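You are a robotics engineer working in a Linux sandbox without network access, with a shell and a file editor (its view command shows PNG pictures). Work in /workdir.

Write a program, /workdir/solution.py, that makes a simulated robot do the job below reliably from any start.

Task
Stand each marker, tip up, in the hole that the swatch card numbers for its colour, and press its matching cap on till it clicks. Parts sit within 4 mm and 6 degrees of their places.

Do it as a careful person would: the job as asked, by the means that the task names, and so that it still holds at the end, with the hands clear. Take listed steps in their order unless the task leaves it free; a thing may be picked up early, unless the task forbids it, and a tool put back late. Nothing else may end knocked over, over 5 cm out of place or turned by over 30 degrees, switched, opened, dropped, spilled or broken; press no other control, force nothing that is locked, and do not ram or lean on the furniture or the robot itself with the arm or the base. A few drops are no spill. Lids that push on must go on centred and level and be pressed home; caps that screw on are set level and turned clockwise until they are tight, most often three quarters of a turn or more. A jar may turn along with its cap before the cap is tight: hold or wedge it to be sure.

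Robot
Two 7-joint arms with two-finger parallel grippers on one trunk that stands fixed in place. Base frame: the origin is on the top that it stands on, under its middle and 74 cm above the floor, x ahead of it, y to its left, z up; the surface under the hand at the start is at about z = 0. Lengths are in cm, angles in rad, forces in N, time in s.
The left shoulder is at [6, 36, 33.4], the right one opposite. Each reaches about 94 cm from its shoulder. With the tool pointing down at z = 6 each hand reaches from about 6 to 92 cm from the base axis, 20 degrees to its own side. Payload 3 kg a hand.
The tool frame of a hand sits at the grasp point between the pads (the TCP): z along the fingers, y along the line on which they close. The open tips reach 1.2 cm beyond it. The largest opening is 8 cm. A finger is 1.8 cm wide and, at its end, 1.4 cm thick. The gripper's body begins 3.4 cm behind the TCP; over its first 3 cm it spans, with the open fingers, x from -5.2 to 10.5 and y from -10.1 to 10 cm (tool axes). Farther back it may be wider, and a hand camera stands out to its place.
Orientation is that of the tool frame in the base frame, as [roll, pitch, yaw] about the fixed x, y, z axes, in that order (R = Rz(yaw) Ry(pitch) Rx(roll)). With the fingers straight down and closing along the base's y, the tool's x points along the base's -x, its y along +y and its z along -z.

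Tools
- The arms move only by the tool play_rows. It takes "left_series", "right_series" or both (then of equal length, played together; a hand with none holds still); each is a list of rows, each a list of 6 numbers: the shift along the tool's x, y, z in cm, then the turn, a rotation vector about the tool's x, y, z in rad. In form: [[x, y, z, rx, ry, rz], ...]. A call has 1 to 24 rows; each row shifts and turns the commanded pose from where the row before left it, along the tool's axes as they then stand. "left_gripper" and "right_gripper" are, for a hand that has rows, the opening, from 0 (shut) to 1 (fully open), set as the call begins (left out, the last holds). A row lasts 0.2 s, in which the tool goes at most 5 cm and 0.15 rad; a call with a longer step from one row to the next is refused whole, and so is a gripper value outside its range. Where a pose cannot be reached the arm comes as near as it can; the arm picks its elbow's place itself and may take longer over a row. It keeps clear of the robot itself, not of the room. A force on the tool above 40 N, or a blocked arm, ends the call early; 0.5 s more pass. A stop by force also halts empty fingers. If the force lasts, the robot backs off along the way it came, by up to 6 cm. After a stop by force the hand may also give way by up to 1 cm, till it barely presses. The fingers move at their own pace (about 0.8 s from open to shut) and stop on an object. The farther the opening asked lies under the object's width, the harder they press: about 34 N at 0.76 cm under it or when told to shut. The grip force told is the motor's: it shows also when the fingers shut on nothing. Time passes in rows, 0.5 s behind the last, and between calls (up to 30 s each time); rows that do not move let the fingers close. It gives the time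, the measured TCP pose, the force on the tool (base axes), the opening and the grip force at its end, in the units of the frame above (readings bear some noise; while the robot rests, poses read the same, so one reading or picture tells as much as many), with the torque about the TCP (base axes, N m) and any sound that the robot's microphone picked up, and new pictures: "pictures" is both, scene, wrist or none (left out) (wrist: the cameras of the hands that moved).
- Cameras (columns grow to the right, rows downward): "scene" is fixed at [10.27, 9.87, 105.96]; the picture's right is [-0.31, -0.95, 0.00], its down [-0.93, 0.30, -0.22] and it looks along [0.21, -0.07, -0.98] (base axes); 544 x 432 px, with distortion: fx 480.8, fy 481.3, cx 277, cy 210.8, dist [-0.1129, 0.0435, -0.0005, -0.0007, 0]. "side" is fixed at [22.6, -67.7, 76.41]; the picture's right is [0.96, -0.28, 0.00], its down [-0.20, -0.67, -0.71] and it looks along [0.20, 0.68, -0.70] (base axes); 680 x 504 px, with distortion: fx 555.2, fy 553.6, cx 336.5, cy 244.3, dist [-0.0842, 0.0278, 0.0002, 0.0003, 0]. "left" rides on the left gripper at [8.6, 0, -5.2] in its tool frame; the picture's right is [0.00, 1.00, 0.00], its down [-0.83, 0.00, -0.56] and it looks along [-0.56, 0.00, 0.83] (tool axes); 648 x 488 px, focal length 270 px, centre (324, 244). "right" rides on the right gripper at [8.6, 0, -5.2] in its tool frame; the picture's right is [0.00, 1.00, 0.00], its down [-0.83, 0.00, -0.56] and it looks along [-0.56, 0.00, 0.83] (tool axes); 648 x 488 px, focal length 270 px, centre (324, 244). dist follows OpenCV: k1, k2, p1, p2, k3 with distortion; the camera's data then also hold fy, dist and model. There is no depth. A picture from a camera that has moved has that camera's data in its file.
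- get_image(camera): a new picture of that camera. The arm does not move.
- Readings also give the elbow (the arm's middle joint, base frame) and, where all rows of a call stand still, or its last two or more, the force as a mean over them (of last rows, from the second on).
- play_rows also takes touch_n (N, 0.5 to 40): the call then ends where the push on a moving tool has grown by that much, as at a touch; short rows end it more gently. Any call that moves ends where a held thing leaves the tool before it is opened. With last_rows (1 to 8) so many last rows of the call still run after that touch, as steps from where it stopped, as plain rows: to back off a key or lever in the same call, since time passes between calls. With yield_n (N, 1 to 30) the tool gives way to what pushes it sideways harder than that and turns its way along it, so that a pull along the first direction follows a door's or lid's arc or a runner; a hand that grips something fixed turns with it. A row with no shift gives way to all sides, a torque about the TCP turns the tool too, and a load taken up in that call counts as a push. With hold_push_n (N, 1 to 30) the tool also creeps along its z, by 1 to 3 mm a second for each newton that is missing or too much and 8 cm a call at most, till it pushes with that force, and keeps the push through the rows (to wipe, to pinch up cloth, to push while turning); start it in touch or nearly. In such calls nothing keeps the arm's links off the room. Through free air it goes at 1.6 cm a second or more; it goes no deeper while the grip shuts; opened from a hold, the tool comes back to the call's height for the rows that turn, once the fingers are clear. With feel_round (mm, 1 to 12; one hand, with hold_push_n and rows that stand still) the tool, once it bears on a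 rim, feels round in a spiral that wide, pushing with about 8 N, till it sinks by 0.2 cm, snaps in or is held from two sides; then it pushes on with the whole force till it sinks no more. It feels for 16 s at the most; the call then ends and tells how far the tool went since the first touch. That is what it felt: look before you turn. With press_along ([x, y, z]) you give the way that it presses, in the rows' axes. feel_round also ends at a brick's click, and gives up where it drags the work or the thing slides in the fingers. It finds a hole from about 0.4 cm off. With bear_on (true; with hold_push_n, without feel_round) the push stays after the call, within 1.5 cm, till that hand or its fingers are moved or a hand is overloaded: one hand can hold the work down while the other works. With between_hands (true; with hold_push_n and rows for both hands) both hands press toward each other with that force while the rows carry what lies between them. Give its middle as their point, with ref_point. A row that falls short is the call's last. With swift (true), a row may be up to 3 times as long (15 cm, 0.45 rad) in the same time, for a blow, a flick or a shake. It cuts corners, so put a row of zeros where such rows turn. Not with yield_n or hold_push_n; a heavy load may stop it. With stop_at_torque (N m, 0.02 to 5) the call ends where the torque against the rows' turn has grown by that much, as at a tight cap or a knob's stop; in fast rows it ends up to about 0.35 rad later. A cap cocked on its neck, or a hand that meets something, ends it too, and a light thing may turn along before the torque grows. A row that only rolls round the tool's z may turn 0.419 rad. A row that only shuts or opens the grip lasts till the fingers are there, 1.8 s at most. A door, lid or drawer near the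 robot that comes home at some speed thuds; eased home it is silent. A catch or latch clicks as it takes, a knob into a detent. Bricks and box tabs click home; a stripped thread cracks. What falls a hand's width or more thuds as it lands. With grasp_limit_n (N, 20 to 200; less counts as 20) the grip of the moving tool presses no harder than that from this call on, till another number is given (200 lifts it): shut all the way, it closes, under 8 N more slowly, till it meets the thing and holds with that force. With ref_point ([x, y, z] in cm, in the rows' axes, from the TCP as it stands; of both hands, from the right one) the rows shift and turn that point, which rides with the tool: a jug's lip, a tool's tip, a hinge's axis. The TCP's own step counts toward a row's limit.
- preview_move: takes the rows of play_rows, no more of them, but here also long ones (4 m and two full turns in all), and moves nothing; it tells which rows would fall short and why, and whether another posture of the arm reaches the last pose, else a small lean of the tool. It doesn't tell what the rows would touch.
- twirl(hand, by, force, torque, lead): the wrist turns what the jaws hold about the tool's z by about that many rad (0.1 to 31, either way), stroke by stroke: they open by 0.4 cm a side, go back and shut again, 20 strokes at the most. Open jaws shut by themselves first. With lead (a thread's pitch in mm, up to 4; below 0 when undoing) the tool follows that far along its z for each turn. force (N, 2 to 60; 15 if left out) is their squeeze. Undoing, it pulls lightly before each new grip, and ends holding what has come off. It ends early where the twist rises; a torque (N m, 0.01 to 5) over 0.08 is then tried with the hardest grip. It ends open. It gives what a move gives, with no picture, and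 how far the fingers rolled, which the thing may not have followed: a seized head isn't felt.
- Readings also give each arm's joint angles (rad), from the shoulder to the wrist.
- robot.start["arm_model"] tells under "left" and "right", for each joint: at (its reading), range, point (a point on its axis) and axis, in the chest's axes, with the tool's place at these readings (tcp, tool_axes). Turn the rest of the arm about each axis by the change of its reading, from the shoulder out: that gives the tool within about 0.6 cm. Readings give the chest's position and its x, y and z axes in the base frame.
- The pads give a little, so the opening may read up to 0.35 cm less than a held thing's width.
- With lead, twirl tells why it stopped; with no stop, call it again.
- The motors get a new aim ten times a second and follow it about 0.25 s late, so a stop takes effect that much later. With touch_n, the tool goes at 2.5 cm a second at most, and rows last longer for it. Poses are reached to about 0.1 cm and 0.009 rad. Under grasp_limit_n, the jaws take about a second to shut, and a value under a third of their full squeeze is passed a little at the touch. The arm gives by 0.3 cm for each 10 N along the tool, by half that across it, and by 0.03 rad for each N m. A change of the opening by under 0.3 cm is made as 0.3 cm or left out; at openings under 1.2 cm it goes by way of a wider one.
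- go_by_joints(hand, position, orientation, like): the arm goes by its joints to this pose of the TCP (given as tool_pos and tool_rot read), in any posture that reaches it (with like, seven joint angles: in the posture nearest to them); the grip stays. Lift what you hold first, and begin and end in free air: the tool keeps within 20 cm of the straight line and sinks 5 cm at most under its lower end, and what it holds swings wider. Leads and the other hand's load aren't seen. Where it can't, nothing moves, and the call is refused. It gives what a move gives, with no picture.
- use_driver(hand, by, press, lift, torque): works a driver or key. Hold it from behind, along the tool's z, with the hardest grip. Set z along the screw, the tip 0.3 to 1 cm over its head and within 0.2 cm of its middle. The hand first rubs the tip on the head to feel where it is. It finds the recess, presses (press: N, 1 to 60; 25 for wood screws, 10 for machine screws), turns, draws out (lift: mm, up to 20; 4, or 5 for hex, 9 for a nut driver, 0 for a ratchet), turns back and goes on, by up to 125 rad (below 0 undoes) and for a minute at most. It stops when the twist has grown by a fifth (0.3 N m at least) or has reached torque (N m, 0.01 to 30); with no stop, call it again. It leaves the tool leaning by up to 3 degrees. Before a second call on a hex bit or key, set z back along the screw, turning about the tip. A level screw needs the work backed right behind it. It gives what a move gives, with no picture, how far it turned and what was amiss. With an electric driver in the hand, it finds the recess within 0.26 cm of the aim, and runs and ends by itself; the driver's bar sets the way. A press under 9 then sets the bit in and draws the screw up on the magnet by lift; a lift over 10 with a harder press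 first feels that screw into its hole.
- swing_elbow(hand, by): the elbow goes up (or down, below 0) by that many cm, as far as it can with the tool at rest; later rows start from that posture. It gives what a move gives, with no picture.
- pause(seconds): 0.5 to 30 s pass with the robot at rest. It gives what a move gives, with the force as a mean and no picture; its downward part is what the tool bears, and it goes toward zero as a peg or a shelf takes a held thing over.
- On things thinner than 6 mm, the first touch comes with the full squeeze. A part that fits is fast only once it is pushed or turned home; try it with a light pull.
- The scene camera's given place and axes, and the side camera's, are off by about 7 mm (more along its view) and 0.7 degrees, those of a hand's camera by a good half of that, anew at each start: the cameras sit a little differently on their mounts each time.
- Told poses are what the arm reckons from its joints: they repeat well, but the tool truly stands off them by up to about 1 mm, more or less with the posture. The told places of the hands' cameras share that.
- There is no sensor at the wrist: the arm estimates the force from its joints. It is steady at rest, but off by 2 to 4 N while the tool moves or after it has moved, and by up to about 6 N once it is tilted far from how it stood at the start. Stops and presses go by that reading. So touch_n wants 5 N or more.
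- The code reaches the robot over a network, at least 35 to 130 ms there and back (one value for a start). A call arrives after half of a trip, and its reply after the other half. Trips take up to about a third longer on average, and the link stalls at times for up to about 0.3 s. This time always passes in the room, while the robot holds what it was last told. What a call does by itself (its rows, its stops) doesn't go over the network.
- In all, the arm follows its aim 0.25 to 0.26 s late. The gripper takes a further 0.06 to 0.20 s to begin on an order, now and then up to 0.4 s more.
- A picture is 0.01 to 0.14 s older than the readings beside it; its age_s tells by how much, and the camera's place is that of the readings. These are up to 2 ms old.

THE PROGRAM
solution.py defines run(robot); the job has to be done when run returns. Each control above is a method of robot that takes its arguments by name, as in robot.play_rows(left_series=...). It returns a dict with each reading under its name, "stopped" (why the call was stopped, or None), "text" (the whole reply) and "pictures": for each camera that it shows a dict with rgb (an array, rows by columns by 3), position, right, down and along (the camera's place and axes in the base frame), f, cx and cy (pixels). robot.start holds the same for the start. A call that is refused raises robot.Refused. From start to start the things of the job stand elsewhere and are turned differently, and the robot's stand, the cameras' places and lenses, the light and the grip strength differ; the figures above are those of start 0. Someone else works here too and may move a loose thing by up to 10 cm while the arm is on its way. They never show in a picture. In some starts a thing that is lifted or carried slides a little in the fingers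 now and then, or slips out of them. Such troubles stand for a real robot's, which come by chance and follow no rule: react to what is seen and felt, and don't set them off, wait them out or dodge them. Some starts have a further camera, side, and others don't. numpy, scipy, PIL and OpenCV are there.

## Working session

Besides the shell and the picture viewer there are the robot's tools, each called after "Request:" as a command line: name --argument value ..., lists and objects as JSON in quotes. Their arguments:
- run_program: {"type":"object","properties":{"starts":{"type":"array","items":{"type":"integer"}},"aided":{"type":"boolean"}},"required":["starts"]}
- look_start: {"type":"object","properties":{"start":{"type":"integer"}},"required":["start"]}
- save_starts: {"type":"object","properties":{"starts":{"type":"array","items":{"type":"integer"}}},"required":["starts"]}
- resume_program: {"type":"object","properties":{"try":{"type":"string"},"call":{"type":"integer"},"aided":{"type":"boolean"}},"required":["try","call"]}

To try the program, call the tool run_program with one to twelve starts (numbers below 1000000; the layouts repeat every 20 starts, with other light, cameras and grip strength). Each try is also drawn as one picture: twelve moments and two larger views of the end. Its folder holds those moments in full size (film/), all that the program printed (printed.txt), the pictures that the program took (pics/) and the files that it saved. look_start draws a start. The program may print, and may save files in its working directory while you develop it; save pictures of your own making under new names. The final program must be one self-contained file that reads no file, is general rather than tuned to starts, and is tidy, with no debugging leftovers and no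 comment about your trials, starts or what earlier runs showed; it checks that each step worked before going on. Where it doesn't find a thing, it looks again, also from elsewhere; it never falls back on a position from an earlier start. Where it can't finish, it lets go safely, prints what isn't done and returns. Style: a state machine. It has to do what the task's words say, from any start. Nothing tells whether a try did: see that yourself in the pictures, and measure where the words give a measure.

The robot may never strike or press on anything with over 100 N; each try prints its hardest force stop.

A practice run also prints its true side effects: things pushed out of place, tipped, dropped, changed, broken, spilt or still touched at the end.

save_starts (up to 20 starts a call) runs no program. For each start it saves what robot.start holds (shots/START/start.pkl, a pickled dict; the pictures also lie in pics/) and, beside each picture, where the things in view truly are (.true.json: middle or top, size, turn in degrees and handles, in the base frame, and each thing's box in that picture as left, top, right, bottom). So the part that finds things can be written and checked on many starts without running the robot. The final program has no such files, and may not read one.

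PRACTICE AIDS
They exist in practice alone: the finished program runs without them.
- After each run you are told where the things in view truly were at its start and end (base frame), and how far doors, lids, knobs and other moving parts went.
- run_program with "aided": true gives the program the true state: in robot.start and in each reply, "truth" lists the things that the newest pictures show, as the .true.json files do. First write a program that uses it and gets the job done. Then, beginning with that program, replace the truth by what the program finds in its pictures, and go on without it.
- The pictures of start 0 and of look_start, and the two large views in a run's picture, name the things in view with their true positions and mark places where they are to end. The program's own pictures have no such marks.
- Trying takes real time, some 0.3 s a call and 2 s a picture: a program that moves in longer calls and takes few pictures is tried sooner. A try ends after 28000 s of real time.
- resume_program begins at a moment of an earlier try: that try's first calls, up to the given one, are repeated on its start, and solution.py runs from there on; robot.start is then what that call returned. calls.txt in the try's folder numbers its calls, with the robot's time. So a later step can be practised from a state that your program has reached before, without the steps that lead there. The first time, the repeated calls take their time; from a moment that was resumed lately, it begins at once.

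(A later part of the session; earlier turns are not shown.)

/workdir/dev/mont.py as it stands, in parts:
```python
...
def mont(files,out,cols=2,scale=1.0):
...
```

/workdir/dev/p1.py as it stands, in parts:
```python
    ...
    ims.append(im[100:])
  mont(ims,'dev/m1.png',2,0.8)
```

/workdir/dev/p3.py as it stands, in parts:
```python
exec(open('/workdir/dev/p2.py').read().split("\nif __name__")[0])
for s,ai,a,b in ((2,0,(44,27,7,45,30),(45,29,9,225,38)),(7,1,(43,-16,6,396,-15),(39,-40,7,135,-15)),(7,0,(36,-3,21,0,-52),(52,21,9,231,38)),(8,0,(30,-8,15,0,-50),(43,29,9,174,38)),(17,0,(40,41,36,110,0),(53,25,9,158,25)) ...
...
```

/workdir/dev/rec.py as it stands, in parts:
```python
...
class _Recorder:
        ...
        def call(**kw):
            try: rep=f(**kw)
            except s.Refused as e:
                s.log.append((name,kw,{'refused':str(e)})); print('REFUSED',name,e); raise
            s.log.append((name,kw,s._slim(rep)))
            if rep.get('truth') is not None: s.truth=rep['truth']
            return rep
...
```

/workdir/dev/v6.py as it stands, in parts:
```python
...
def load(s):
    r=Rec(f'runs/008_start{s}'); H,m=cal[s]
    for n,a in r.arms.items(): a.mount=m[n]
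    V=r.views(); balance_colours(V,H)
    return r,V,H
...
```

Request:
run_program --starts '[20,22,23,24]' --aided true

```text
start 20: the program ran to its end; ended at 3418 s after 1859 calls; force stops 0; side effects: none; picture: runs/009_start20/film.png
truly, at the start (base frame, cm): broad marker middle [31.6, 19.5, 2.5], turned 90.0 degrees; broad marker middle [31.6, -16.0, 2.5], turned 90.0 degrees; broad marker middle [31.6, -25.0, 2.5], turned 90.0 degrees; broad marker middle [31.6, 28.5, 2.5], turned 90.0 degrees; broad marker middle [31.6, -20.5, 2.5], turned 90.0 degrees; broad marker middle [31.6, 15.0, 2.5], turned 90.0 degrees; broad marker middle [31.6, -29.5, 2.5], turned 90.0 degrees; broad marker middle [31.6, 24.0, 2.5], turned 90.0 degrees; marker cap middle [46.7, -17.5, 1.8], turned -137.0 degrees; marker cap middle [47.3, 21.6, 1.8], turned -18.0 degrees; marker cap middle [43.4, -6.5, 1.8], turned -23.0 degrees; marker cap middle [47.4, -21.7, 1.8], turned -142.0 degrees; marker cap middle [42.4, 23.1, 1.8], turned -170.0 degrees; marker cap middle [43.6, 13.2, 1.8], turned 52.0 degrees; marker cap middle [47.6, -27.9, 1.8], turned -85.0 degrees; marker cap middle [46.5, -30.9, 1.8], turned 71.0 degrees
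truly, at the end (base frame, cm): broad marker middle [35.2, 6.6, 8.9], turned -90.0 degrees; broad marker middle [34.8, 1.9, 8.9], turned -57.0 degrees; broad marker middle [34.9, -2.9, 8.9], turned -90.0 degrees; broad marker middle [34.7, -7.7, 8.9], turned -90.0 degrees; broad marker middle [30.2, 6.8, 8.9], turned -90.0 degrees; broad marker middle [29.7, 1.9, 8.9], turned -90.0 degrees; broad marker middle [29.8, -3.0, 8.9], turned -90.0 degrees; broad marker middle [29.8, -7.7, 8.9], turned -90.0 degrees; marker cap middle [28.5, 10.8, 1.8], turned -107.0 degrees; marker cap middle [32.8, 2.0, 7.6], turned 7.0 degrees; marker cap middle [43.6, -6.6, 1.8], turned -30.0 degrees; marker cap middle [32.1, -7.8, 7.6], turned 12.0 degrees; marker cap middle [27.5, 6.6, 7.6], turned -158.0 degrees; marker cap middle [28.4, 2.1, 7.6], turned -170.0 degrees; marker cap middle [47.6, -28.1, 1.8], turned -92.0 degrees; marker cap middle [46.6, -30.7, 1.8], turned 63.0 degrees
Not done: the marker of hue 276 degrees is not in its place.
Not done: the marker of hue 336 degrees is not in its place.
Not done: the marker of hue 108 degrees is not in its place.
Not done: the cap of hue 276 degrees is not in its place.
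Not done: the cap of hue 336 degrees is not in its place.
Not done: the cap of hue 1 degrees is not in its place.
Not done: the cap of hue 24 degrees is not in its place.
Not done: the cap of hue 56 degrees is not in its place.
Not done: the cap of hue 108 degrees is not in its place.
Not done: the cap of hue 228 degrees is not in its place.
Not done: the cap of hue 183 degrees is not in its place.
calls 1860 wall 5171 cpu 550

start 22: the program ran to its end; ended at 3197 s after 1865 calls; force stops 0; side effects: none; picture: runs/009_start22/film.png
truly, at the start (base frame, cm): broad marker middle [26.6, 19.5, 2.5], turned 90.0 degrees; broad marker middle [26.6, -16.0, 2.5], turned 90.0 degrees; broad marker middle [26.6, -25.0, 2.5], turned 90.0 degrees; broad marker middle [26.6, 28.5, 2.5], turned 90.0 degrees; broad marker middle [26.6, -20.5, 2.5], turned 90.0 degrees; broad marker middle [26.6, 15.0, 2.5], turned 90.0 degrees; broad marker middle [26.6, -29.5, 2.5], turned 90.0 degrees; broad marker middle [26.6, 24.0, 2.5], turned 90.0 degrees; marker cap middle [41.4, -14.5, 1.8], turned -137.0 degrees; marker cap middle [34.5, 10.9, 1.8], turned 177.0 degrees; marker cap middle [45.5, 19.8, 1.8], turned -47.0 degrees; marker cap middle [40.8, -5.1, 1.8], turned 166.0 degrees; marker cap middle [36.6, 32.0, 1.8], turned -123.0 degrees; marker cap middle [45.9, 29.7, 1.8], turned 87.0 degrees; marker cap middle [41.5, -23.5, 1.8], turned -126.0 degrees; marker cap middle [41.2, 5.3, 1.8], turned -71.0 degrees
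truly, at the end (base frame, cm): broad marker middle [29.7, 6.6, 8.9], turned -90.0 degrees; broad marker middle [29.7, 1.9, 8.9], turned -91.0 degrees; broad marker middle [29.8, -2.9, 8.9], turned -90.0 degrees; broad marker middle [29.8, -7.7, 8.9], turned -89.0 degrees; broad marker middle [24.8, 6.7, 8.9], turned -90.0 degrees; broad marker middle [24.7, 1.9, 8.9], turned -90.0 degrees; broad marker middle [24.8, -2.9, 8.9], turned -90.0 degrees; broad marker middle [24.6, -7.7, 8.9], turned -90.0 degrees; marker cap middle [29.7, 6.6, 14.8], turned 8.0 degrees; marker cap middle [29.7, 1.9, 14.8], turned 15.0 degrees; marker cap middle [45.6, 19.7, 1.8], turned -54.0 degrees; marker cap middle [29.8, -7.7, 14.8], turned 45.0 degrees; marker cap middle [24.8, 6.7, 14.8], turned 15.0 degrees; marker cap middle [24.7, 1.9, 14.8], turned 15.0 degrees; marker cap middle [41.4, -23.7, 1.8], turned -133.0 degrees; marker cap middle [41.2, 5.1, 1.8], turned -78.0 degrees
Not done: the marker of hue 339 degrees is not in its place.
Not done: the marker of hue 276 degrees is not in its place.
Not done: the marker of hue 108 degrees is not in its place.
Not done: the cap of hue 339 degrees is not in its place.
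Not done: the cap of hue 276 degrees is not in its place.
Not done: the cap of hue 108 degrees is not in its place.
calls 1866 wall 4781 cpu 383

start 23: the program ran to its end; ended at 2233 s after 1249 calls; force stops 0; side effects: none; picture: runs/009_start23/film.png
truly, at the start (base frame, cm): broad marker middle [31.6, 24.5, 2.5], turned 90.0 degrees; broad marker middle [31.6, -11.0, 2.5], turned 90.0 degrees; broad marker middle [31.6, -20.0, 2.5], turned 90.0 degrees; broad marker middle [31.6, 33.5, 2.5], turned 90.0 degrees; broad marker middle [31.6, -15.5, 2.5], turned 90.0 degrees; broad marker middle [31.6, 20.0, 2.5], turned 90.0 degrees; broad marker middle [31.6, -24.5, 2.5], turned 90.0 degrees; broad marker middle [31.6, 29.0, 2.5], turned 90.0 degrees; marker cap middle [46.4, 2.2, 1.8], turned 30.0 degrees; marker cap middle [41.8, 31.2, 1.8], turned 11.0 degrees; marker cap middle [49.5, 37.9, 1.8], turned 156.0 degrees; marker cap middle [51.4, -20.2, 1.8], turned 160.0 degrees; marker cap middle [39.2, 5.9, 1.8], turned 25.0 degrees; marker cap middle [35.5, 41.8, 0.7], turned -105.0 degrees; marker cap middle [46.9, 5.2, 1.8], turned -89.0 degrees; marker cap middle [47.4, -16.1, 1.8], turned -37.0 degrees
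truly, at the end (base frame, cm): broad marker middle [34.8, 11.7, 8.9], turned -90.0 degrees; broad marker middle [31.7, -11.0, 2.5], turned 90.0 degrees; broad marker middle [34.7, 2.1, 8.9], turned -57.0 degrees; broad marker middle [34.8, -2.6, 8.9], turned -90.0 degrees; broad marker middle [29.6, 11.8, 8.9], turned -90.0 degrees; broad marker middle [29.8, 6.9, 8.9], turned -90.0 degrees; broad marker middle [29.7, 2.0, 8.9], turned -56.0 degrees; broad marker middle [29.9, -2.7, 8.9], turned -90.0 degrees; marker cap middle [46.4, 2.2, 1.8], turned 30.0 degrees; marker cap middle [41.8, 31.2, 1.8], turned 11.0 degrees; marker cap middle [49.5, 37.9, 1.8], turned 156.0 degrees; marker cap middle [34.8, -2.6, 14.8], turned 17.0 degrees; marker cap middle [29.6, 11.8, 14.8], turned 17.0 degrees; marker cap middle [29.8, 6.9, 14.8], turned -136.0 degrees; marker cap middle [46.9, 5.2, 1.8], turned -89.0 degrees; marker cap middle [47.4, -16.1, 1.8], turned -37.0 degrees
Not done: the marker of hue 276 degrees is not in its place.
Not done: the marker of hue 339 degrees is not in its place.
Not done: the marker of hue 108 degrees is not in its place.
Not done: the marker of hue 228 degrees is not in its place.
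Not done: the cap of hue 276 degrees is not in its place.
Not done: the cap of hue 339 degrees is not in its place.
Not done: the cap of hue 108 degrees is not in its place.
Not done: the cap of hue 228 degrees is not in its place.
Not done: the cap of hue 183 degrees is not in its place.
calls 1250 wall 3169 cpu 361

start 24: the program ran to its end; ended at 2771 s after 1557 calls; force stops 0; side effects: none; picture: runs/009_start24/film.png
truly, at the start (base frame, cm): broad marker middle [26.6, 19.5, 2.5], turned 90.0 degrees; broad marker middle [26.6, -16.0, 2.5], turned 90.0 degrees; broad marker middle [26.6, -25.0, 2.5], turned 90.0 degrees; broad marker middle [26.6, 28.5, 2.5], turned 90.0 degrees; broad marker middle [26.6, -20.5, 2.5], turned 90.0 degrees; broad marker middle [26.6, 15.0, 2.5], turned 90.0 degrees; broad marker middle [26.6, -29.5, 2.5], turned 90.0 degrees; broad marker middle [26.6, 24.0, 2.5], turned 90.0 degrees; marker cap middle [42.8, -2.6, 1.8], turned -127.0 degrees; marker cap middle [43.8, 21.7, 1.8], turned 55.0 degrees; marker cap middle [45.4, 12.2, 1.8], turned -59.0 degrees; marker cap middle [45.7, -11.2, 1.8], turned 132.0 degrees; marker cap middle [43.1, 30.6, 1.8], turned 53.0 degrees; marker cap middle [37.5, 7.9, 1.8], turned -147.0 degrees; marker cap middle [46.1, -29.8, 1.8], turned -20.0 degrees; marker cap middle [39.5, 2.9, 1.8], turned -116.0 degrees
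truly, at the end (base frame, cm): broad marker middle [29.7, 6.8, 8.9], turned -90.0 degrees; broad marker middle [26.7, -16.0, 2.5], turned 90.0 degrees; broad marker middle [29.8, -2.9, 8.9], turned -90.0 degrees; broad marker middle [26.7, 28.5, 2.5], turned 90.0 degrees; broad marker middle [24.7, 6.7, 8.9], turned -89.0 degrees; broad marker middle [24.8, 1.9, 8.9], turned -90.0 degrees; broad marker middle [24.8, -2.9, 8.9], turned -90.0 degrees; broad marker middle [24.7, -7.7, 8.9], turned -90.0 degrees; marker cap middle [29.7, 6.8, 14.8], turned 10.0 degrees; marker cap middle [43.9, 21.9, 1.8], turned 47.0 degrees; marker cap middle [45.5, 12.1, 1.8], turned -66.0 degrees; marker cap middle [45.6, -11.1, 1.8], turned 124.0 degrees; marker cap middle [24.7, 6.7, 14.8], turned 15.0 degrees; marker cap middle [37.2, -4.4, 1.8], turned -123.0 degrees; marker cap middle [46.3, -29.9, 1.8], turned -28.0 degrees; marker cap middle [39.4, 2.7, 1.8], turned -123.0 degrees
Not done: the marker of hue 339 degrees is not in its place.
Not done: the marker of hue 276 degrees is not in its place.
Not done: the marker of hue 108 degrees is not in its place.
Not done: the marker of hue 228 degrees is not in its place.
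Not done: the marker of hue 51 degrees is not in its place.
Not done: the cap of hue 1 degrees is not in its place.
Not done: the cap of hue 339 degrees is not in its place.
Not done: the cap of hue 276 degrees is not in its place.
Not done: the cap of hue 108 degrees is not in its place.
Not done: the cap of hue 228 degrees is not in its place.
Not done: the cap of hue 51 degrees is not in its place.
calls 1558 wall 3921 cpu 344
```

```bash
cd /workdir; head -75 runs/009_start22/trace.txt | cut -c1-190
```

```text
  56     0 SURVEY - -> CHOOSE unsure ['mred', 'mblue', 'cviolet', 'cyellow'] worst [27.13 -0.5   5.25] cpu 33
  56     0 CHOOSE mred -> SEARCH  cpu 0
  67     0 SEARCH mred -> CHOOSE sure True err [-0.18  0.05  0.05] tilt 90/90 cpu 3
  67     0 CHOOSE mblue -> SEARCH  cpu 0
  81     0 SEARCH mblue -> CHOOSE sure True err [-0.18  0.02  0.11] tilt 90/90 cpu 3
  81     0 CHOOSE mred -> APPROACH left (30.2,15.1,3.6 az180 t33) open 2.8 st 10.9  cpu 6
  90     0     fit_resting mred sup 0.94 moved [-0.   -0.08  0.  ] err [-0.18 -0.04  0.05] tilt 90/90
  90     0 APPROACH mred -> PICK  cpu 0
  92   169     feel 6.0 free left [ 0.   -0.07  0.07] F [-0.5 -0.9  2.4]  
  94   172 PICK mred -> CARRY w 1.22 click False cpu 0
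  99     0     fit_held mred sup 0.88 dend [-0.07  0.16  0.32] dang 1.8 err [-0.06 -0.02 -0.26] tilt 2/1
  99     0 CARRY mred -> STAND w 1.22 click False cpu 0
 101     0     fit_held mred sup 0.90 dend [-0.02 -0.02 -0.01] dang 0.1 err [-0.04  0.04 -0.25] tilt 1/2
 103   188     feel 6.0 touch left [ 0.02 -0.05  0.77] F [ 0.1 -1.4  3.2]  stopped in row 16 (left hand): the force on the tool changed by as much as was asked; the commanded pose now lies o
 105   191 STAND mred -> CONFIRM w 2.30 click False cpu 0
 106     0     fit_standing mred sup 0.74 end [24.62  1.92  1.55] top [24.58  1.89 15.85] err [-0.2   0.01 -0.2 ] tilt 0/0
 106     0 CONFIRM mred -> CHOOSE  cpu 0
 106     0 CHOOSE morange -> APPROACH right (30.2,-20.4,3.6 az180 t40) open 2.8 st 10.9  cpu 0
 113     0     fit_resting morange sup 0.89 moved [ 0.01 -0.05 -0.  ] err [-0.14  0.01  0.13] tilt 90/90
 113     0 APPROACH morange -> PICK  cpu 0
 115   208     feel 6.0 free left [ 0.02  0.04 -0.05] F [-0.1 -1.  -0.4]  
 117   211 PICK morange -> CARRY w 1.22 click False cpu 0
 123     0     fit_held morange sup 0.85 dend [-0.29 -0.1   0.64] dang 3.5 err [-0.01  0.03 -0.41] tilt 3/0
 123     0 CARRY morange -> STAND w 1.22 click False cpu 0
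 125     0     fit_held morange sup 0.85 dend [-0.01 -0.01 -0.04] dang 0.2 err [-0.   -0.02 -0.4 ] tilt 1/3
 127   227     feel 6.0 touch left [0.06 0.07 3.62] F [ 1.2 -0.9 -0.6]  stopped in row 7 (right hand): the force on the tool changed by as much as was asked; the commanded pose now lies on t
 130     0     fit_held morange sup 0.83 dend [ 0.07  0.08 -0.15] dang 1.0 err [ 0.05 -0.01 -0.35] tilt 1/3
 132   234     feel 6.0 free left [-0.04  0.03  0.09] F [ 0.  -0.6  3.1]  
 134   237 STAND morange -> CONFIRM w 2.30 click False cpu 0
 135     0     fit_standing morange sup 0.84 end [24.6   6.71  1.51] top [24.48  6.78 15.81] err [-0.26  0.05 -0.24] tilt 1/0
 135     0 CONFIRM morange -> CHOOSE  cpu 0
 135     0 CHOOSE mviolet -> APPROACH left (27.5,24.0,3.5 az181 t41) open 2.8 st 8.3  cpu 0
 142     0     fit_resting mviolet sup 0.80 moved [ 0.09  0.03 -0.01] err [-0.25 -0.03  0.2 ] tilt 89/90
 142     0 APPROACH mviolet -> PICK  cpu 0
 144   254     feel 6.0 free left [-0.05 -0.05 -0.01] F [ 0.5 -0.3  2.2]  
 146   257 PICK mviolet -> CARRY w 1.22 click False cpu 0
 152     0     fit_held mviolet sup 0.22 dend [ 0.01  0.03 -0.01] dang 0.3 err [ 0.11  0.01 -0.2 ] tilt 0/1
 152     0 CARRY mviolet -> STAND w 1.22 click False cpu 0
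 154     0     fit_held mviolet sup 0.15 dend [ 0.01  0.03 -0.02] dang 0.4 err [ 0.18 -0.04 -0.25] tilt 0/1
 156   275     feel 6.0 touch left [ 0.08 -0.03  0.2 ] F [0.7 0.7 5. ]  stopped in row 17 (left hand): the force on the tool changed by as much as was asked; the commanded pose now lies on t
 158   278 STAND mviolet -> CONFIRM w 2.23 click False cpu 0
 159     0     fit_standing mviolet sup 0.26 end [24.65 -7.72  1.58] top [24.4  -7.74 15.88] err [-0.07 -0.03 -0.17] tilt 1/0
 159     0 CONFIRM mviolet -> SEARCH  cpu 0
 220   385 SEARCH mviolet INTERRUPTED [(None, '(40.0,46.0,36.0 az110 t0)', 7.99), (None, '(13.3,12.1,32.7 az215 t8)', 7.96)] self.travel(arm, pose, FULL_OPENING)
 220   385 RECOVER mviolet -> CHOOSE  cpu 0
 220   385 CHOOSE mviolet -> SEARCH  cpu 0
 281   487 SEARCH mviolet INTERRUPTED [(None, '(40.0,46.0,36.0 az110 t0)', 7.99), (None, '(13.2,11.9,32.7 az215 t8)', 7.96)] self.travel(arm, pose, FULL_OPENING)
 281   487 RECOVER mviolet -> CHOOSE  cpu 0
 281   487 CHOOSE mviolet -> SEARCH  cpu 0
 347   598 SEARCH mviolet INTERRUPTED [(None, '(40.0,46.0,36.0 az110 t0)', 7.99), (None, '(13.3,12.1,32.7 az215 t8)', 7.96)] self.travel(arm, pose, FULL_OPENING)
 347   598 RECOVER mviolet -> CHOOSE  cpu 0
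 347   598 CHOOSE mviolet -> SEARCH  cpu 0
 407   699 SEARCH mviolet INTERRUPTED [(None, '(40.0,46.0,36.0 az110 t0)', 7.99), (None, '(13.3,11.8,32.7 az215 t8)', 7.96)] self.travel(arm, pose, FULL_OPENING)
 407   699 RECOVER mviolet -> CHOOSE  cpu 0
 407   699 CHOOSE mviolet -> SEARCH  cpu 0
 464   795 SEARCH mviolet INTERRUPTED [(None, '(40.0,46.0,36.0 az110 t0)', 7.99), (None, '(13.3,12.0,32.7 az215 t8)', 7.96)] self.travel(arm, pose, FULL_OPENING)
 464   795 RECOVER mviolet -> CHOOSE  cpu 0
 464   795 CHOOSE cviolet -> SEARCH  cpu 0
 478     0 SEARCH cviolet -> CHOOSE sure True err [-0.06  0.   -0.18] tilt 88/90 cpu 4
 478     0 CHOOSE mpink -> APPROACH right (27.8,-29.5,3.2 az180 t40) open 2.8 st 8.3  cpu 11
 486     0     fit_resting mpink sup 1.00 moved [-0.05 -0.01 -0.01] err [-0.14  0.01 -0.14] tilt 90/90
 486     0 APPROACH mpink -> PICK  cpu 0
 488   849     feel 6.0 free left [-0.03  0.07  0.03] F [ 0.3  0.3 -2.2]  
 490   851 PICK mpink -> CARRY w 1.26 click False cpu 0
 496     0     fit_held mpink sup 0.28 dend [ 0.01 -0.06 -0.02] dang 0.2 err [-0.15  0.02 -0.14] tilt 0/1
 496     0 CARRY mpink -> STAND w 1.26 click False cpu 0
 498     0     fit_held mpink sup 0.30 dend [ 0.01 -0.04 -0.01] dang 0.2 err [-0.07  0.07 -0.16] tilt 0/1
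 500   870     feel 6.0 touch left [ 0.09 -0.03  0.26] F [ 0.1  0.1 -1.5]  stopped in row 17 (right hand): the force on the tool changed by as much as was asked; the commanded pose now lies 
 502   873 STAND mpink -> CONFIRM w 2.34 click False cpu 0
 503     0     fit_standing mpink sup 0.25 end [24.63 -2.91  1.57] top [24.63 -2.81 15.86] err [-0.17  0.04 -0.19] tilt 0/0
 503     0 CONFIRM mpink -> SEARCH  cpu 0
 567   983 SEARCH mpink INTERRUPTED [(None, '(40.0,46.0,36.0 az110 t0)', 7.99), (None, '(13.2,11.9,32.7 az215 t8)', 7.99)] self.travel(arm, pose, FULL_OPENING)
 567   983 RECOVER mpink -> CHOOSE  cpu 0
 567   983 CHOOSE mpink -> SEARCH  cpu 0
 625  1081 SEARCH mpink INTERRUPTED [(None, '(40.0,46.0,36.0 az110 t0)', 7.99), (None, '(13.3,12.0,32.7 az215 t8)', 7.99)] self.travel(arm, pose, FULL_OPENING)
```

```bash
cd /workdir; ls runs/009_start22/pics | grep png | sed -n 18,40p | tr '\n' ' '; ls runs/009_start22/pics/*.png | wc -l; python3 - <<'E'
import pickle
log=pickle.load(open('runs/009_start22/log.pkl','rb'))
print([i for i,l in enumerate(log) if l[0]=='get_image'][:42])
print(log[103][2]['stopped']); print(log[127][2]['text'][:900])
E
grep -E "CONFIRM|fit_standing" runs/009_start2[034]/trace.txt | grep -B1 "> SEARCH" | grep fit_ | cut -c14-170 | head -30
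```

```text
078_left.png 082_left.png 087_left.png 099_right.png 1006_right.png 1008_right.png 1017_left.png 1019_left.png 1022_left.png 1032_left.png 1035_left.png 1039_left.png 1041_left.png 1045_left.png 1047_left.png 1051_left.png 1053_left.png 1057_left.png 1067_left.png 1069_left.png 1073_left.png 1080_left.png 1082_left.png 350
[11, 14, 17, 20, 23, 26, 29, 39, 44, 47, 50, 53, 56, 64, 67, 71, 81, 90, 99, 101, 106, 113, 123, 125, 130, 135, 142, 152, 154, 159, 167, 169, 172, 181, 183, 185, 187, 195, 197, 207, 218, 223]
stopped in row 16 (left hand): the force on the tool changed by as much as was asked; the commanded pose now lies on the row's line, as far along as the tool got
t: 227.1
left_tool_pos: [39.92, 46.11, 35.92]
left_tool_rot: [-3.138, 0.003, 1.92]
left_contact_force: [0.6, -0.8, 2.9]
left_moment: [0.08, 0.14, 0.04]
left_width: 2.3
left_gripper_force: 0.1
left_joint angles: [-0.222, -0.632, -0.061, 2.597, -0.035, 1.18, -1.48]
left_elbow: [-5.8, 33.81, 63.8]
right_tool_pos: [25.76, 6.7, 16.05]
right_tool_rot: [-3.136, 0.813, 0.008]
right_contact_force: [1.2, -0.9, -0.6]
right_moment: [0.34, 0.1, 0.0]
right_width: 1.22
right_gripper_force: 31.2
right_joint angles: [0.843, 0.328, 0.072, 2.145, 0.618, 1.297, -2.599]
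right_elbow: [17.52, -22.22, 60.72]
right joints allow a turn about the tool's z of: [4.712, -1.047]
chest position: [0.01, -0.01, 33.41]
chest axes: [[1.0, 0.0, 0.0], [0.0, 1.0, 0.0], [0.0, 0.0, 1.0]]
stopped in row 7 (right hand): the force on the tool changed by as much as was asked; the commanded pose now lies on the row's line, as far al
t20/trace.txt: 143     0     fit_standing mviolet sup 0.20 end [29.69 -7.73  1.66] top [29.5  -7.66 15.96] err [-0.2   0.01 -0.09] tilt 1/0
t20/trace.txt: 396     0     fit_standing mpink sup 0.11 end [29.69 -2.92  1.78] top [29.66 -2.85 16.08] err [-0.03  0.02  0.03] tilt 0/1
t20/trace.txt: 648     0     fit_standing corange sup 0.16 end [29.74  6.32 12.66] top [29.76  6.17 17.26] err [12.25  0.34 14.26] tilt 2/90
t20/trace.txt: 748     0     fit_standing corange sup 0.15 end [29.73  6.27 12.64] top [29.75  6.09 17.24] err [ 2.24 -0.42  7.34] tilt 2/0
t20/trace.txt: 934     0     fit_standing cred sup 0.23 end [29.68  1.86 11.51] top [29.68  1.84 16.11] err [ 2.18 -4.75  6.21] tilt 0/0
t20/trace.txt:1038     0     fit_standing cred sup 0.23 end [29.63  1.86 11.99] top [29.61  1.85 16.59] err [ 1.02 -0.24  6.69] tilt 0/0
t20/trace.txt:1161     0     fit_standing mgreen sup 0.28 end [34.69 -2.92  1.66] top [34.31 -2.95 15.95] err [-0.4  -0.03 -0.09] tilt 2/0
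t20/trace.txt:1459     0     fit_standing cteal sup 0.18 end [34.45  6.4  12.36] top [34.36  6.27 16.95] err [ 6.91 -0.27  7.05] tilt 2/0
t20/trace.txt:1518     0     fit_standing cyellow sup 0.17 end [34.49 -7.3  12.47] top [34.41 -7.12 17.07] err [2.35 0.59 7.17] tilt 2/0
t20/trace.txt:1668     0     fit_standing cblue sup 0.17 end [34.69  1.5  11.92] top [34.69  1.33 16.52] err [ 1.89 -0.59  6.62] tilt 2/0
t23/trace.txt: 207     0     fit_standing mviolet sup 0.28 end [29.69 -2.69  1.59] top [29.58 -2.83 15.89] err [-0.26 -0.06 -0.16] tilt 1/0
t23/trace.txt: 493     0     fit_standing mpink sup 0.29 end [29.68  2.1   1.58] top [29.71  1.96 15.88] err [-0.01  0.03 -0.17] tilt 1/1
t23/trace.txt: 894     0     fit_standing mgreen sup 0.31 end [34.67  2.1   1.64] top [34.27  2.15 15.94] err [-0.23  0.03 -0.11] tilt 2/1
t24/trace.txt: 201     0     fit_standing mviolet sup 0.30 end [24.7  -7.67  1.67] top [24.44 -7.68 15.96] err [-0.13  0.02 -0.08] tilt 1/0
t24/trace.txt: 594     0     fit_standing mpink sup 0.28 end [24.7  -2.88  1.53] top [24.65 -2.79 15.83] err [-0.12  0.07 -0.22] tilt 0/0
t24/trace.txt:1197     0     fit_standing mgreen sup 0.33 end [29.7  -2.89  1.6 ] top [29.35 -2.84 15.89] err [-0.27  0.03 -0.15] tilt 1/0
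```

```bash
cd /workdir; cat > dev/show.py <<'E'
# usage: show.py run cols scale call...   (call numbers as in trace.txt)
import sys,pickle,glob,os
sys.path.insert(0,'/workdir/dev'); from mont import mont
import cv2
d='runs/'+sys.argv[1]; log=pickle.load(open(d+'/log.pkl','rb')); ids=[i for i,l in enumerate(log) if l[0]=='get_image']
fs=sorted((f for f in glob.glob(d+'/pics/*.png') if not os.path.basename(f).startswith('000_')),key=lambda f:int(os.path.basename(f).split('_')[0]))
ims=[]
for c in sys.argv[4:]:
    im=cv2.imread(fs[ids.index(int(c))]); cv2.putText(im,c,(5,22),0,0.8,(0,255,255),2); ims.append(im)
mont(ims,'dev/m1.png',int(sys.argv[2]),float(sys.argv[3]))
E
python3 dev/show.py 009_start22 3 0.85 99 101 106 152 154 159
```

```text
(no output)
```

View /workdir/dev/m1.png

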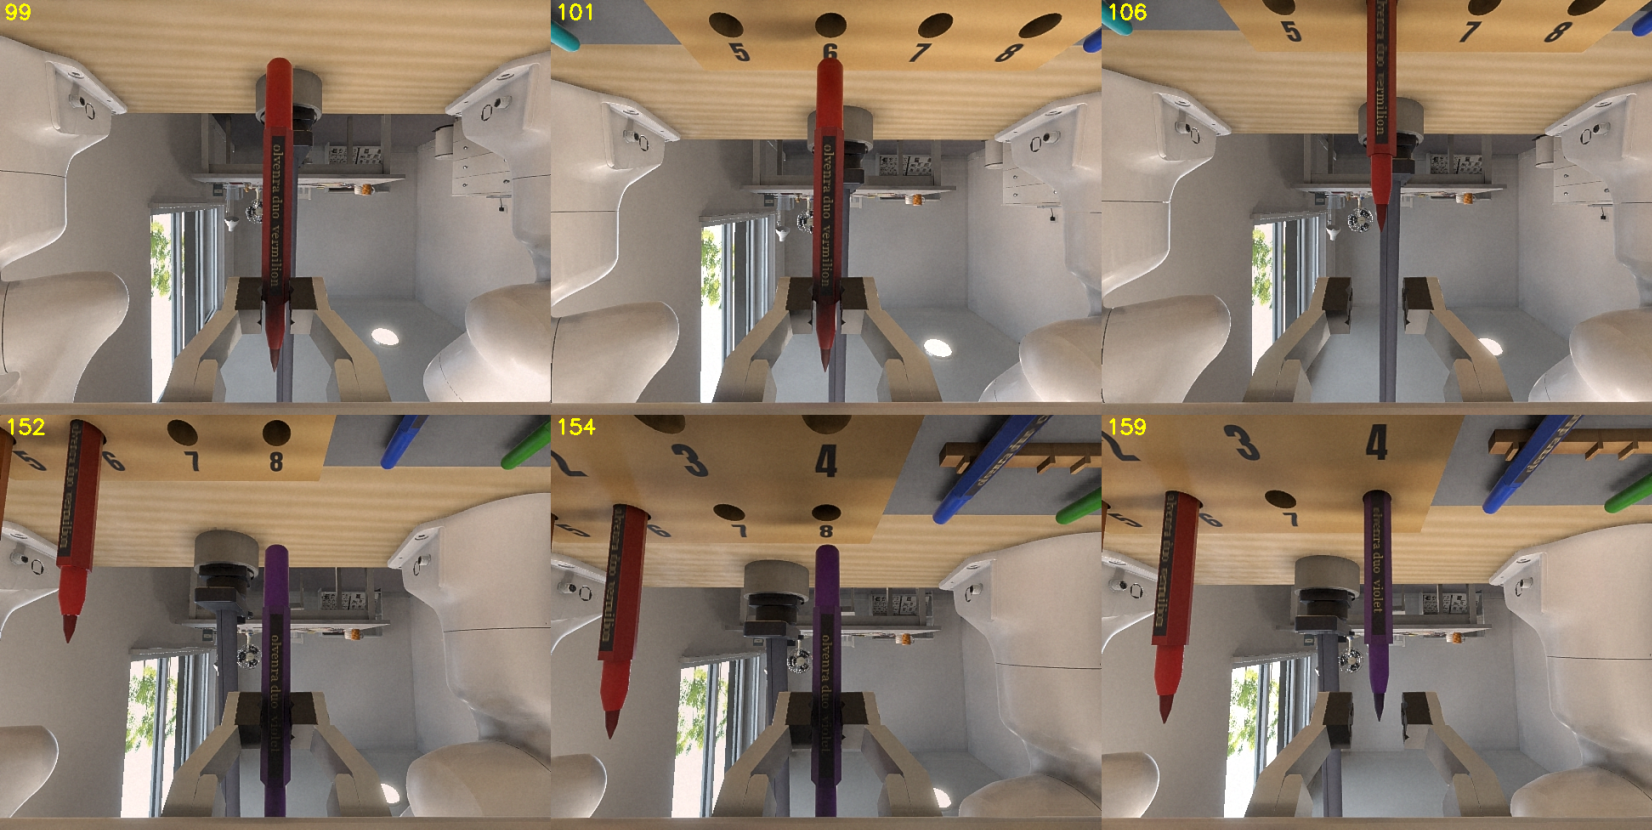

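```bash
cd /workdir; wc -l src/*; cat src/a_basics.py src/b_arm.py
```

```text
   78 src/a_basics.py
  197 src/b_arm.py
  218 src/c_view.py
  193 src/d_parts.py
  239 src/e_scene.py
  349 src/f_plan.py
   90 src/g_find.py
  350 src/h_job.py
 1714 total
"""Stand eight markers in the holes that the swatch card gives their colours, and cap them.

Lengths are in cm, forces in N, and headings and tilts in degrees.
"""
from collections import namedtuple
from enum import Enum, auto
from functools import cache, partial
from heapq import heappop, heappush, merge
from itertools import chain, islice, product

import cv2
import numpy as np
from scipy.optimize import least_squares, linear_sum_assignment
from scipy.spatial import cKDTree
from scipy.spatial.transform import Rotation

UP = np.array([0.0, 0.0, 1.0])


# ---------------------------------------------------------------- geometry

def unit(v):
    return v / np.maximum(np.linalg.norm(v, axis=-1, keepdims=True), 1e-9)


def direction(heading):
    """The level unit vector(s) with this heading."""
    a = np.radians(heading)
    return np.stack([np.cos(a), np.sin(a), np.zeros_like(a)], axis=-1)


def heading_of(v):
    return float(np.degrees(np.arctan2(v[1], v[0])))


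def turn_about(axis, angle):
    x, y, z = axis
    cross = np.array([[0, -z, y], [z, 0, -x], [-y, x, 0]])
    return np.eye(3) + np.sin(angle) * cross + (1 - np.cos(angle)) * cross @ cross


def turn_between(a, b):
    """The rotation vector, in the axes of a, that turns frame a into frame b."""
    return Rotation.from_matrix(a.T @ b).as_rotvec()


def tool_frame(az, tilt):
    """Tool axes with the fingers closing level: the camera's side heads to az and is raised by tilt."""
    a, t = np.radians(az), np.radians(tilt)
    ca, sa, ct, st = np.cos(a), np.sin(a), np.cos(t), np.sin(t)
    return np.array([[ca * ct, sa, ca * st], [sa * ct, -ca, sa * st], [st, 0.0, -ct]])


class Pose(namedtuple("Pose", "pos az tilt")):
    """A pose of the TCP."""

    @property
    def rot(self):
        return tool_frame(self.az, self.tilt)

    def shifted(self, by):
        return self._replace(pos=self.pos + by)

    def raised(self, by):
        return self.shifted(by * UP)

    def at_height(self, z):
        return self.raised(z - self.pos[2])

    def towards(self, other, share):
        return Pose(*(a + (b - a) * share for a, b in zip(self, other)))

    def line_to(self, other, step, turn):
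        """Poses on the way to other, at most step cm and turn rad apart."""
        angle = np.radians(np.hypot(other.az - self.az, other.tilt - self.tilt))
        n = int(np.ceil(max(np.linalg.norm(other.pos - self.pos) / step, angle / turn, 1)))
        return [self.towards(other, (i + 1) / n) for i in range(n)]


# ---------------------------------------------------------------- arms

LENS = np.array([8.6, 0.0, -5.2])          # the hand camera's place in the tool frame
LENS_AIM = np.array([-0.56, 0.0, 0.83])    # and the way it looks
FULL_OPENING = 8.0
ROWS_PER_CALL = 24


def camera_pose(eye, az, tilt):
    """The tool pose that puts the hand camera at eye."""
    return Pose(np.asarray(eye, float) - tool_frame(az, tilt) @ LENS, az, tilt)


def viewing_pose(target, az, tilt, distance, ahead=0.0):
    """The tool pose that shows target from this distance, ahead degrees clear of the picture's middle."""
    return camera_pose(target - distance * tool_frame(az, tilt + ahead) @ LENS_AIM, az, tilt)


class Arm:
    """One arm: its kinematics, its last readings and the pose it was last told."""

    def __init__(self, robot, name):
        self.robot, self.name = robot, name
        self.side = 1 if name == "left" else -1
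        model = robot.start["arm_model"][name]
        chest = np.array(robot.start["chest position"])
        self.joint_zero = np.array(model["at"])
        self.joint_range = np.array(model["range"])
        self.joint_points = np.array(model["point"]) + chest
        self.joint_axes = unit(np.array(model["axis"]))
        self.zero_pos = np.array(model["tcp"]) + chest
        self.zero_rot = Rotation.from_matrix(np.array(model["tool_axes"]).T).as_matrix()
        self.mount = np.zeros(6)           # correction of the camera's told place: shift and turn
        self.gains = np.ones(3)            # its white balance
        self.elbow_limit = self.side * self.joint_points[0, 1] + 5    # how far out to its side the elbow may go
        self.clicked = False
        self.read(robot.start)
        self.next_opening = None           # set as the next rows begin
        self.aim_pos, self.aim_rot = self.pos, self.rot
        self.pose = Pose(self.pos, 180.0, 0.0)
        self.adopt_reading()
        rest = self.joints * [0, 1, 0, 1, 0, 1, 0]
        self.postures = [(Pose(self.forward(rest)[0], 180.0, 0.0), rest)]

    def read(self, reply):
        self.pos = np.array(reply[self.name + "_tool_pos"], float)
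        self.rot = Rotation.from_euler("xyz", reply[self.name + "_tool_rot"]).as_matrix()
        self.joints = np.array(reply[self.name + "_joint angles"], float)
        self.force = np.array(reply[self.name + "_contact_force"], float)
        self.width = reply[self.name + "_width"]
        self.stopped = reply.get("stopped")
        heard = str(reply.get("heard") or "")
        self.clicked = self.clicked or "snap" in heard or "click" in heard

    def adopt_reading(self):
        """Take the measured pose for the commanded one."""
        self.aim_pos, self.aim_rot = self.pos, self.rot
        az = heading_of(self.rot[:, 1]) + 90
        az += 360 * round((self.pose.az - az) / 360)
        self.pose = Pose(self.pos, az, np.degrees(np.arctan2(self.rot[2, 0], -self.rot[2, 2])))

    def wound(self, pose):
        """The pose with its heading counted the way round that the wrist turns to it."""
        middle = 180 - 80 * self.side
        return pose._replace(az=middle + (pose.az - middle + 180) % 360 - 180)

    def mirrored(self, az):
        """For a heading of the left hand, the one that mirrors it on this side."""
        return 180 + self.side * (az - 180)

    def forward(self, joints):
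        """TCP position and axes, and each joint's point and axis."""
        rot, shift, points, axes = np.eye(3), np.zeros(3), [], []
        for point, axis, angle in zip(self.joint_points, self.joint_axes, joints - self.joint_zero):
            points.append(rot @ point + shift)
            axes.append(rot @ axis)
            turn = turn_about(axis, angle)
            shift = shift + rot @ (point - turn @ point)
            rot = rot @ turn
        return rot @ self.zero_pos + shift, rot @ self.zero_rot, np.array(points), np.array(axes)

    def leeway(self, joints):
        return np.minimum(joints - self.joint_range[:, 0], self.joint_range[:, 1] - joints)

    def solve(self, joints, pose, upright):
        """The least change of the joints that reaches a nearby pose, or None near their limits."""
        want = pose.rot
        for _ in range(7):
            pos, rot, points, axes = self.forward(joints)
            error = np.r_[(pose.pos - pos) / 100, 0.5 * np.cross(rot.T, want.T).sum(axis=0)]
            if np.abs(error).max() < 2e-3:
                inside = self.side * points[3, 1] < self.elbow_limit
                return joints if self.leeway(joints).min() > 0.06 and joints[3] > 0.8 and inside else None
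            jacobian = np.vstack([np.cross(axes, pos - points).T / 100, axes.T])
            jacobian[:, 2] *= not upright
            change = jacobian.T @ np.linalg.solve(jacobian @ jacobian.T + 1e-5 * np.eye(6), error)
            if np.abs(change).max() > 0.9:
                return None
            joints = joints + change
        return None

    def track(self, joints, poses, upright):
        """The joints at each of these poses in turn, as far as they can be reached."""
        reached = []
        for pose in poses:
            joints = self.solve(joints, pose, upright)
            if joints is None:
                break
            reached.append(joints)
        return reached

    def posture(self, pose):
        """The joints that reach pose with the elbow upright, or None. It works from the nearest known pose."""
        def distance(known):
            return np.abs(known[0].pos - pose.pos).sum() + (abs(known[0].az - pose.az) + abs(known[0].tilt - pose.tilt)) / 3

        for known in (min(self.postures, key=distance), self.postures[0]):
            poses = known[0].line_to(pose, 8, 0.3)
            reached = self.track(known[1], poses, True)
            if len(reached) == len(poses):
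                if distance(known) > 25:
                    self.postures.append((pose, reached[-1]))
                return reached[-1]
        return None

    def straighten(self):
        """Bring the elbow back upright, with the tool in free air."""
        joints, pose = self.posture(self.pose), self.pose
        if joints is None or np.abs(joints - self.joints).max() < 0.1:
            return
        try:
            self.read(self.robot.go_by_joints(
                hand=self.name, position=pose.pos.tolist(), like=joints.tolist(),
                orientation=Rotation.from_matrix(pose.rot).as_euler("xyz").tolist()))
        except self.robot.Refused:
            return
        self.adopt_reading()

    def fly(self, goal):
        """Go straight to goal through free air, keeping the elbow from drifting. True if it got there."""
        def rows_ahead():
            reached = self.track(self.joints, poses[:ROWS_PER_CALL], False)
            return next((i for i, joints in enumerate(reached) if abs(joints[2]) > 0.6), len(reached))

        poses = self.pose.line_to(goal, 4.0, 0.125) + [goal]
        while poses:
            if rows_ahead() < min(3, len(poses)):
                self.straighten()
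            count = max(rows_ahead(), 3)
            if not self.play(poses[:count]):
                return False
            poses = poses[count:]
        return True

    def play(self, poses, **options):
        """Play one row for each pose. True if they all ran."""
        if self.next_opening is not None:
            options[self.name + "_gripper"] = float(min(self.next_opening / FULL_OPENING, 1))
            self.next_opening = None
        for first in range(0, len(poses), ROWS_PER_CALL):
            rows = []
            for self.pose in poses[first:first + ROWS_PER_CALL]:
                rot = self.pose.rot
                shift = self.aim_rot.T @ (self.pose.pos - self.aim_pos)
                rows.append([*shift.tolist(), *turn_between(self.aim_rot, rot).tolist()])
                self.aim_pos, self.aim_rot = self.pose.pos, rot
            self.read(self.robot.play_rows(**{self.name + "_series": rows}, **options))
            lag, twist = self.pos - self.aim_pos, turn_between(self.aim_rot, self.rot)
            if self.stopped or np.linalg.norm(lag) > 1.5 or np.linalg.norm(twist) > 0.08:
                self.adopt_reading()
                return False
            if np.linalg.norm(self.force) < 6:
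                # The commanded pose is never told: in free air the readings keep its reckoning true.
                self.aim_pos = self.aim_pos + 0.3 * lag
                self.aim_rot = self.aim_rot @ Rotation.from_rotvec(0.3 * twist).as_matrix()
        return True

    def move(self, *corners, step=4.0, turn=0.125, **options):
        """Go through these poses in straight lines, resting for a row at each corner."""
        poses, at = [], self.pose
        for corner in corners:
            poses += at.line_to(corner, step, turn) + [corner]
            at = corner
        return self.play(poses, **options)

    def feel(self, pose, force=6.0, step=0.5):
        """Go slowly to pose. True if something was touched on the way."""
        return not self.play(self.pose.line_to(pose, step, 0.05), touch_n=force)

    def set_fingers(self, opening):
        self.next_opening = opening
        self.play([self.pose] * 3)

    def picture(self):
        return self.robot.get_image(camera=self.name)["pictures"][self.name]
```

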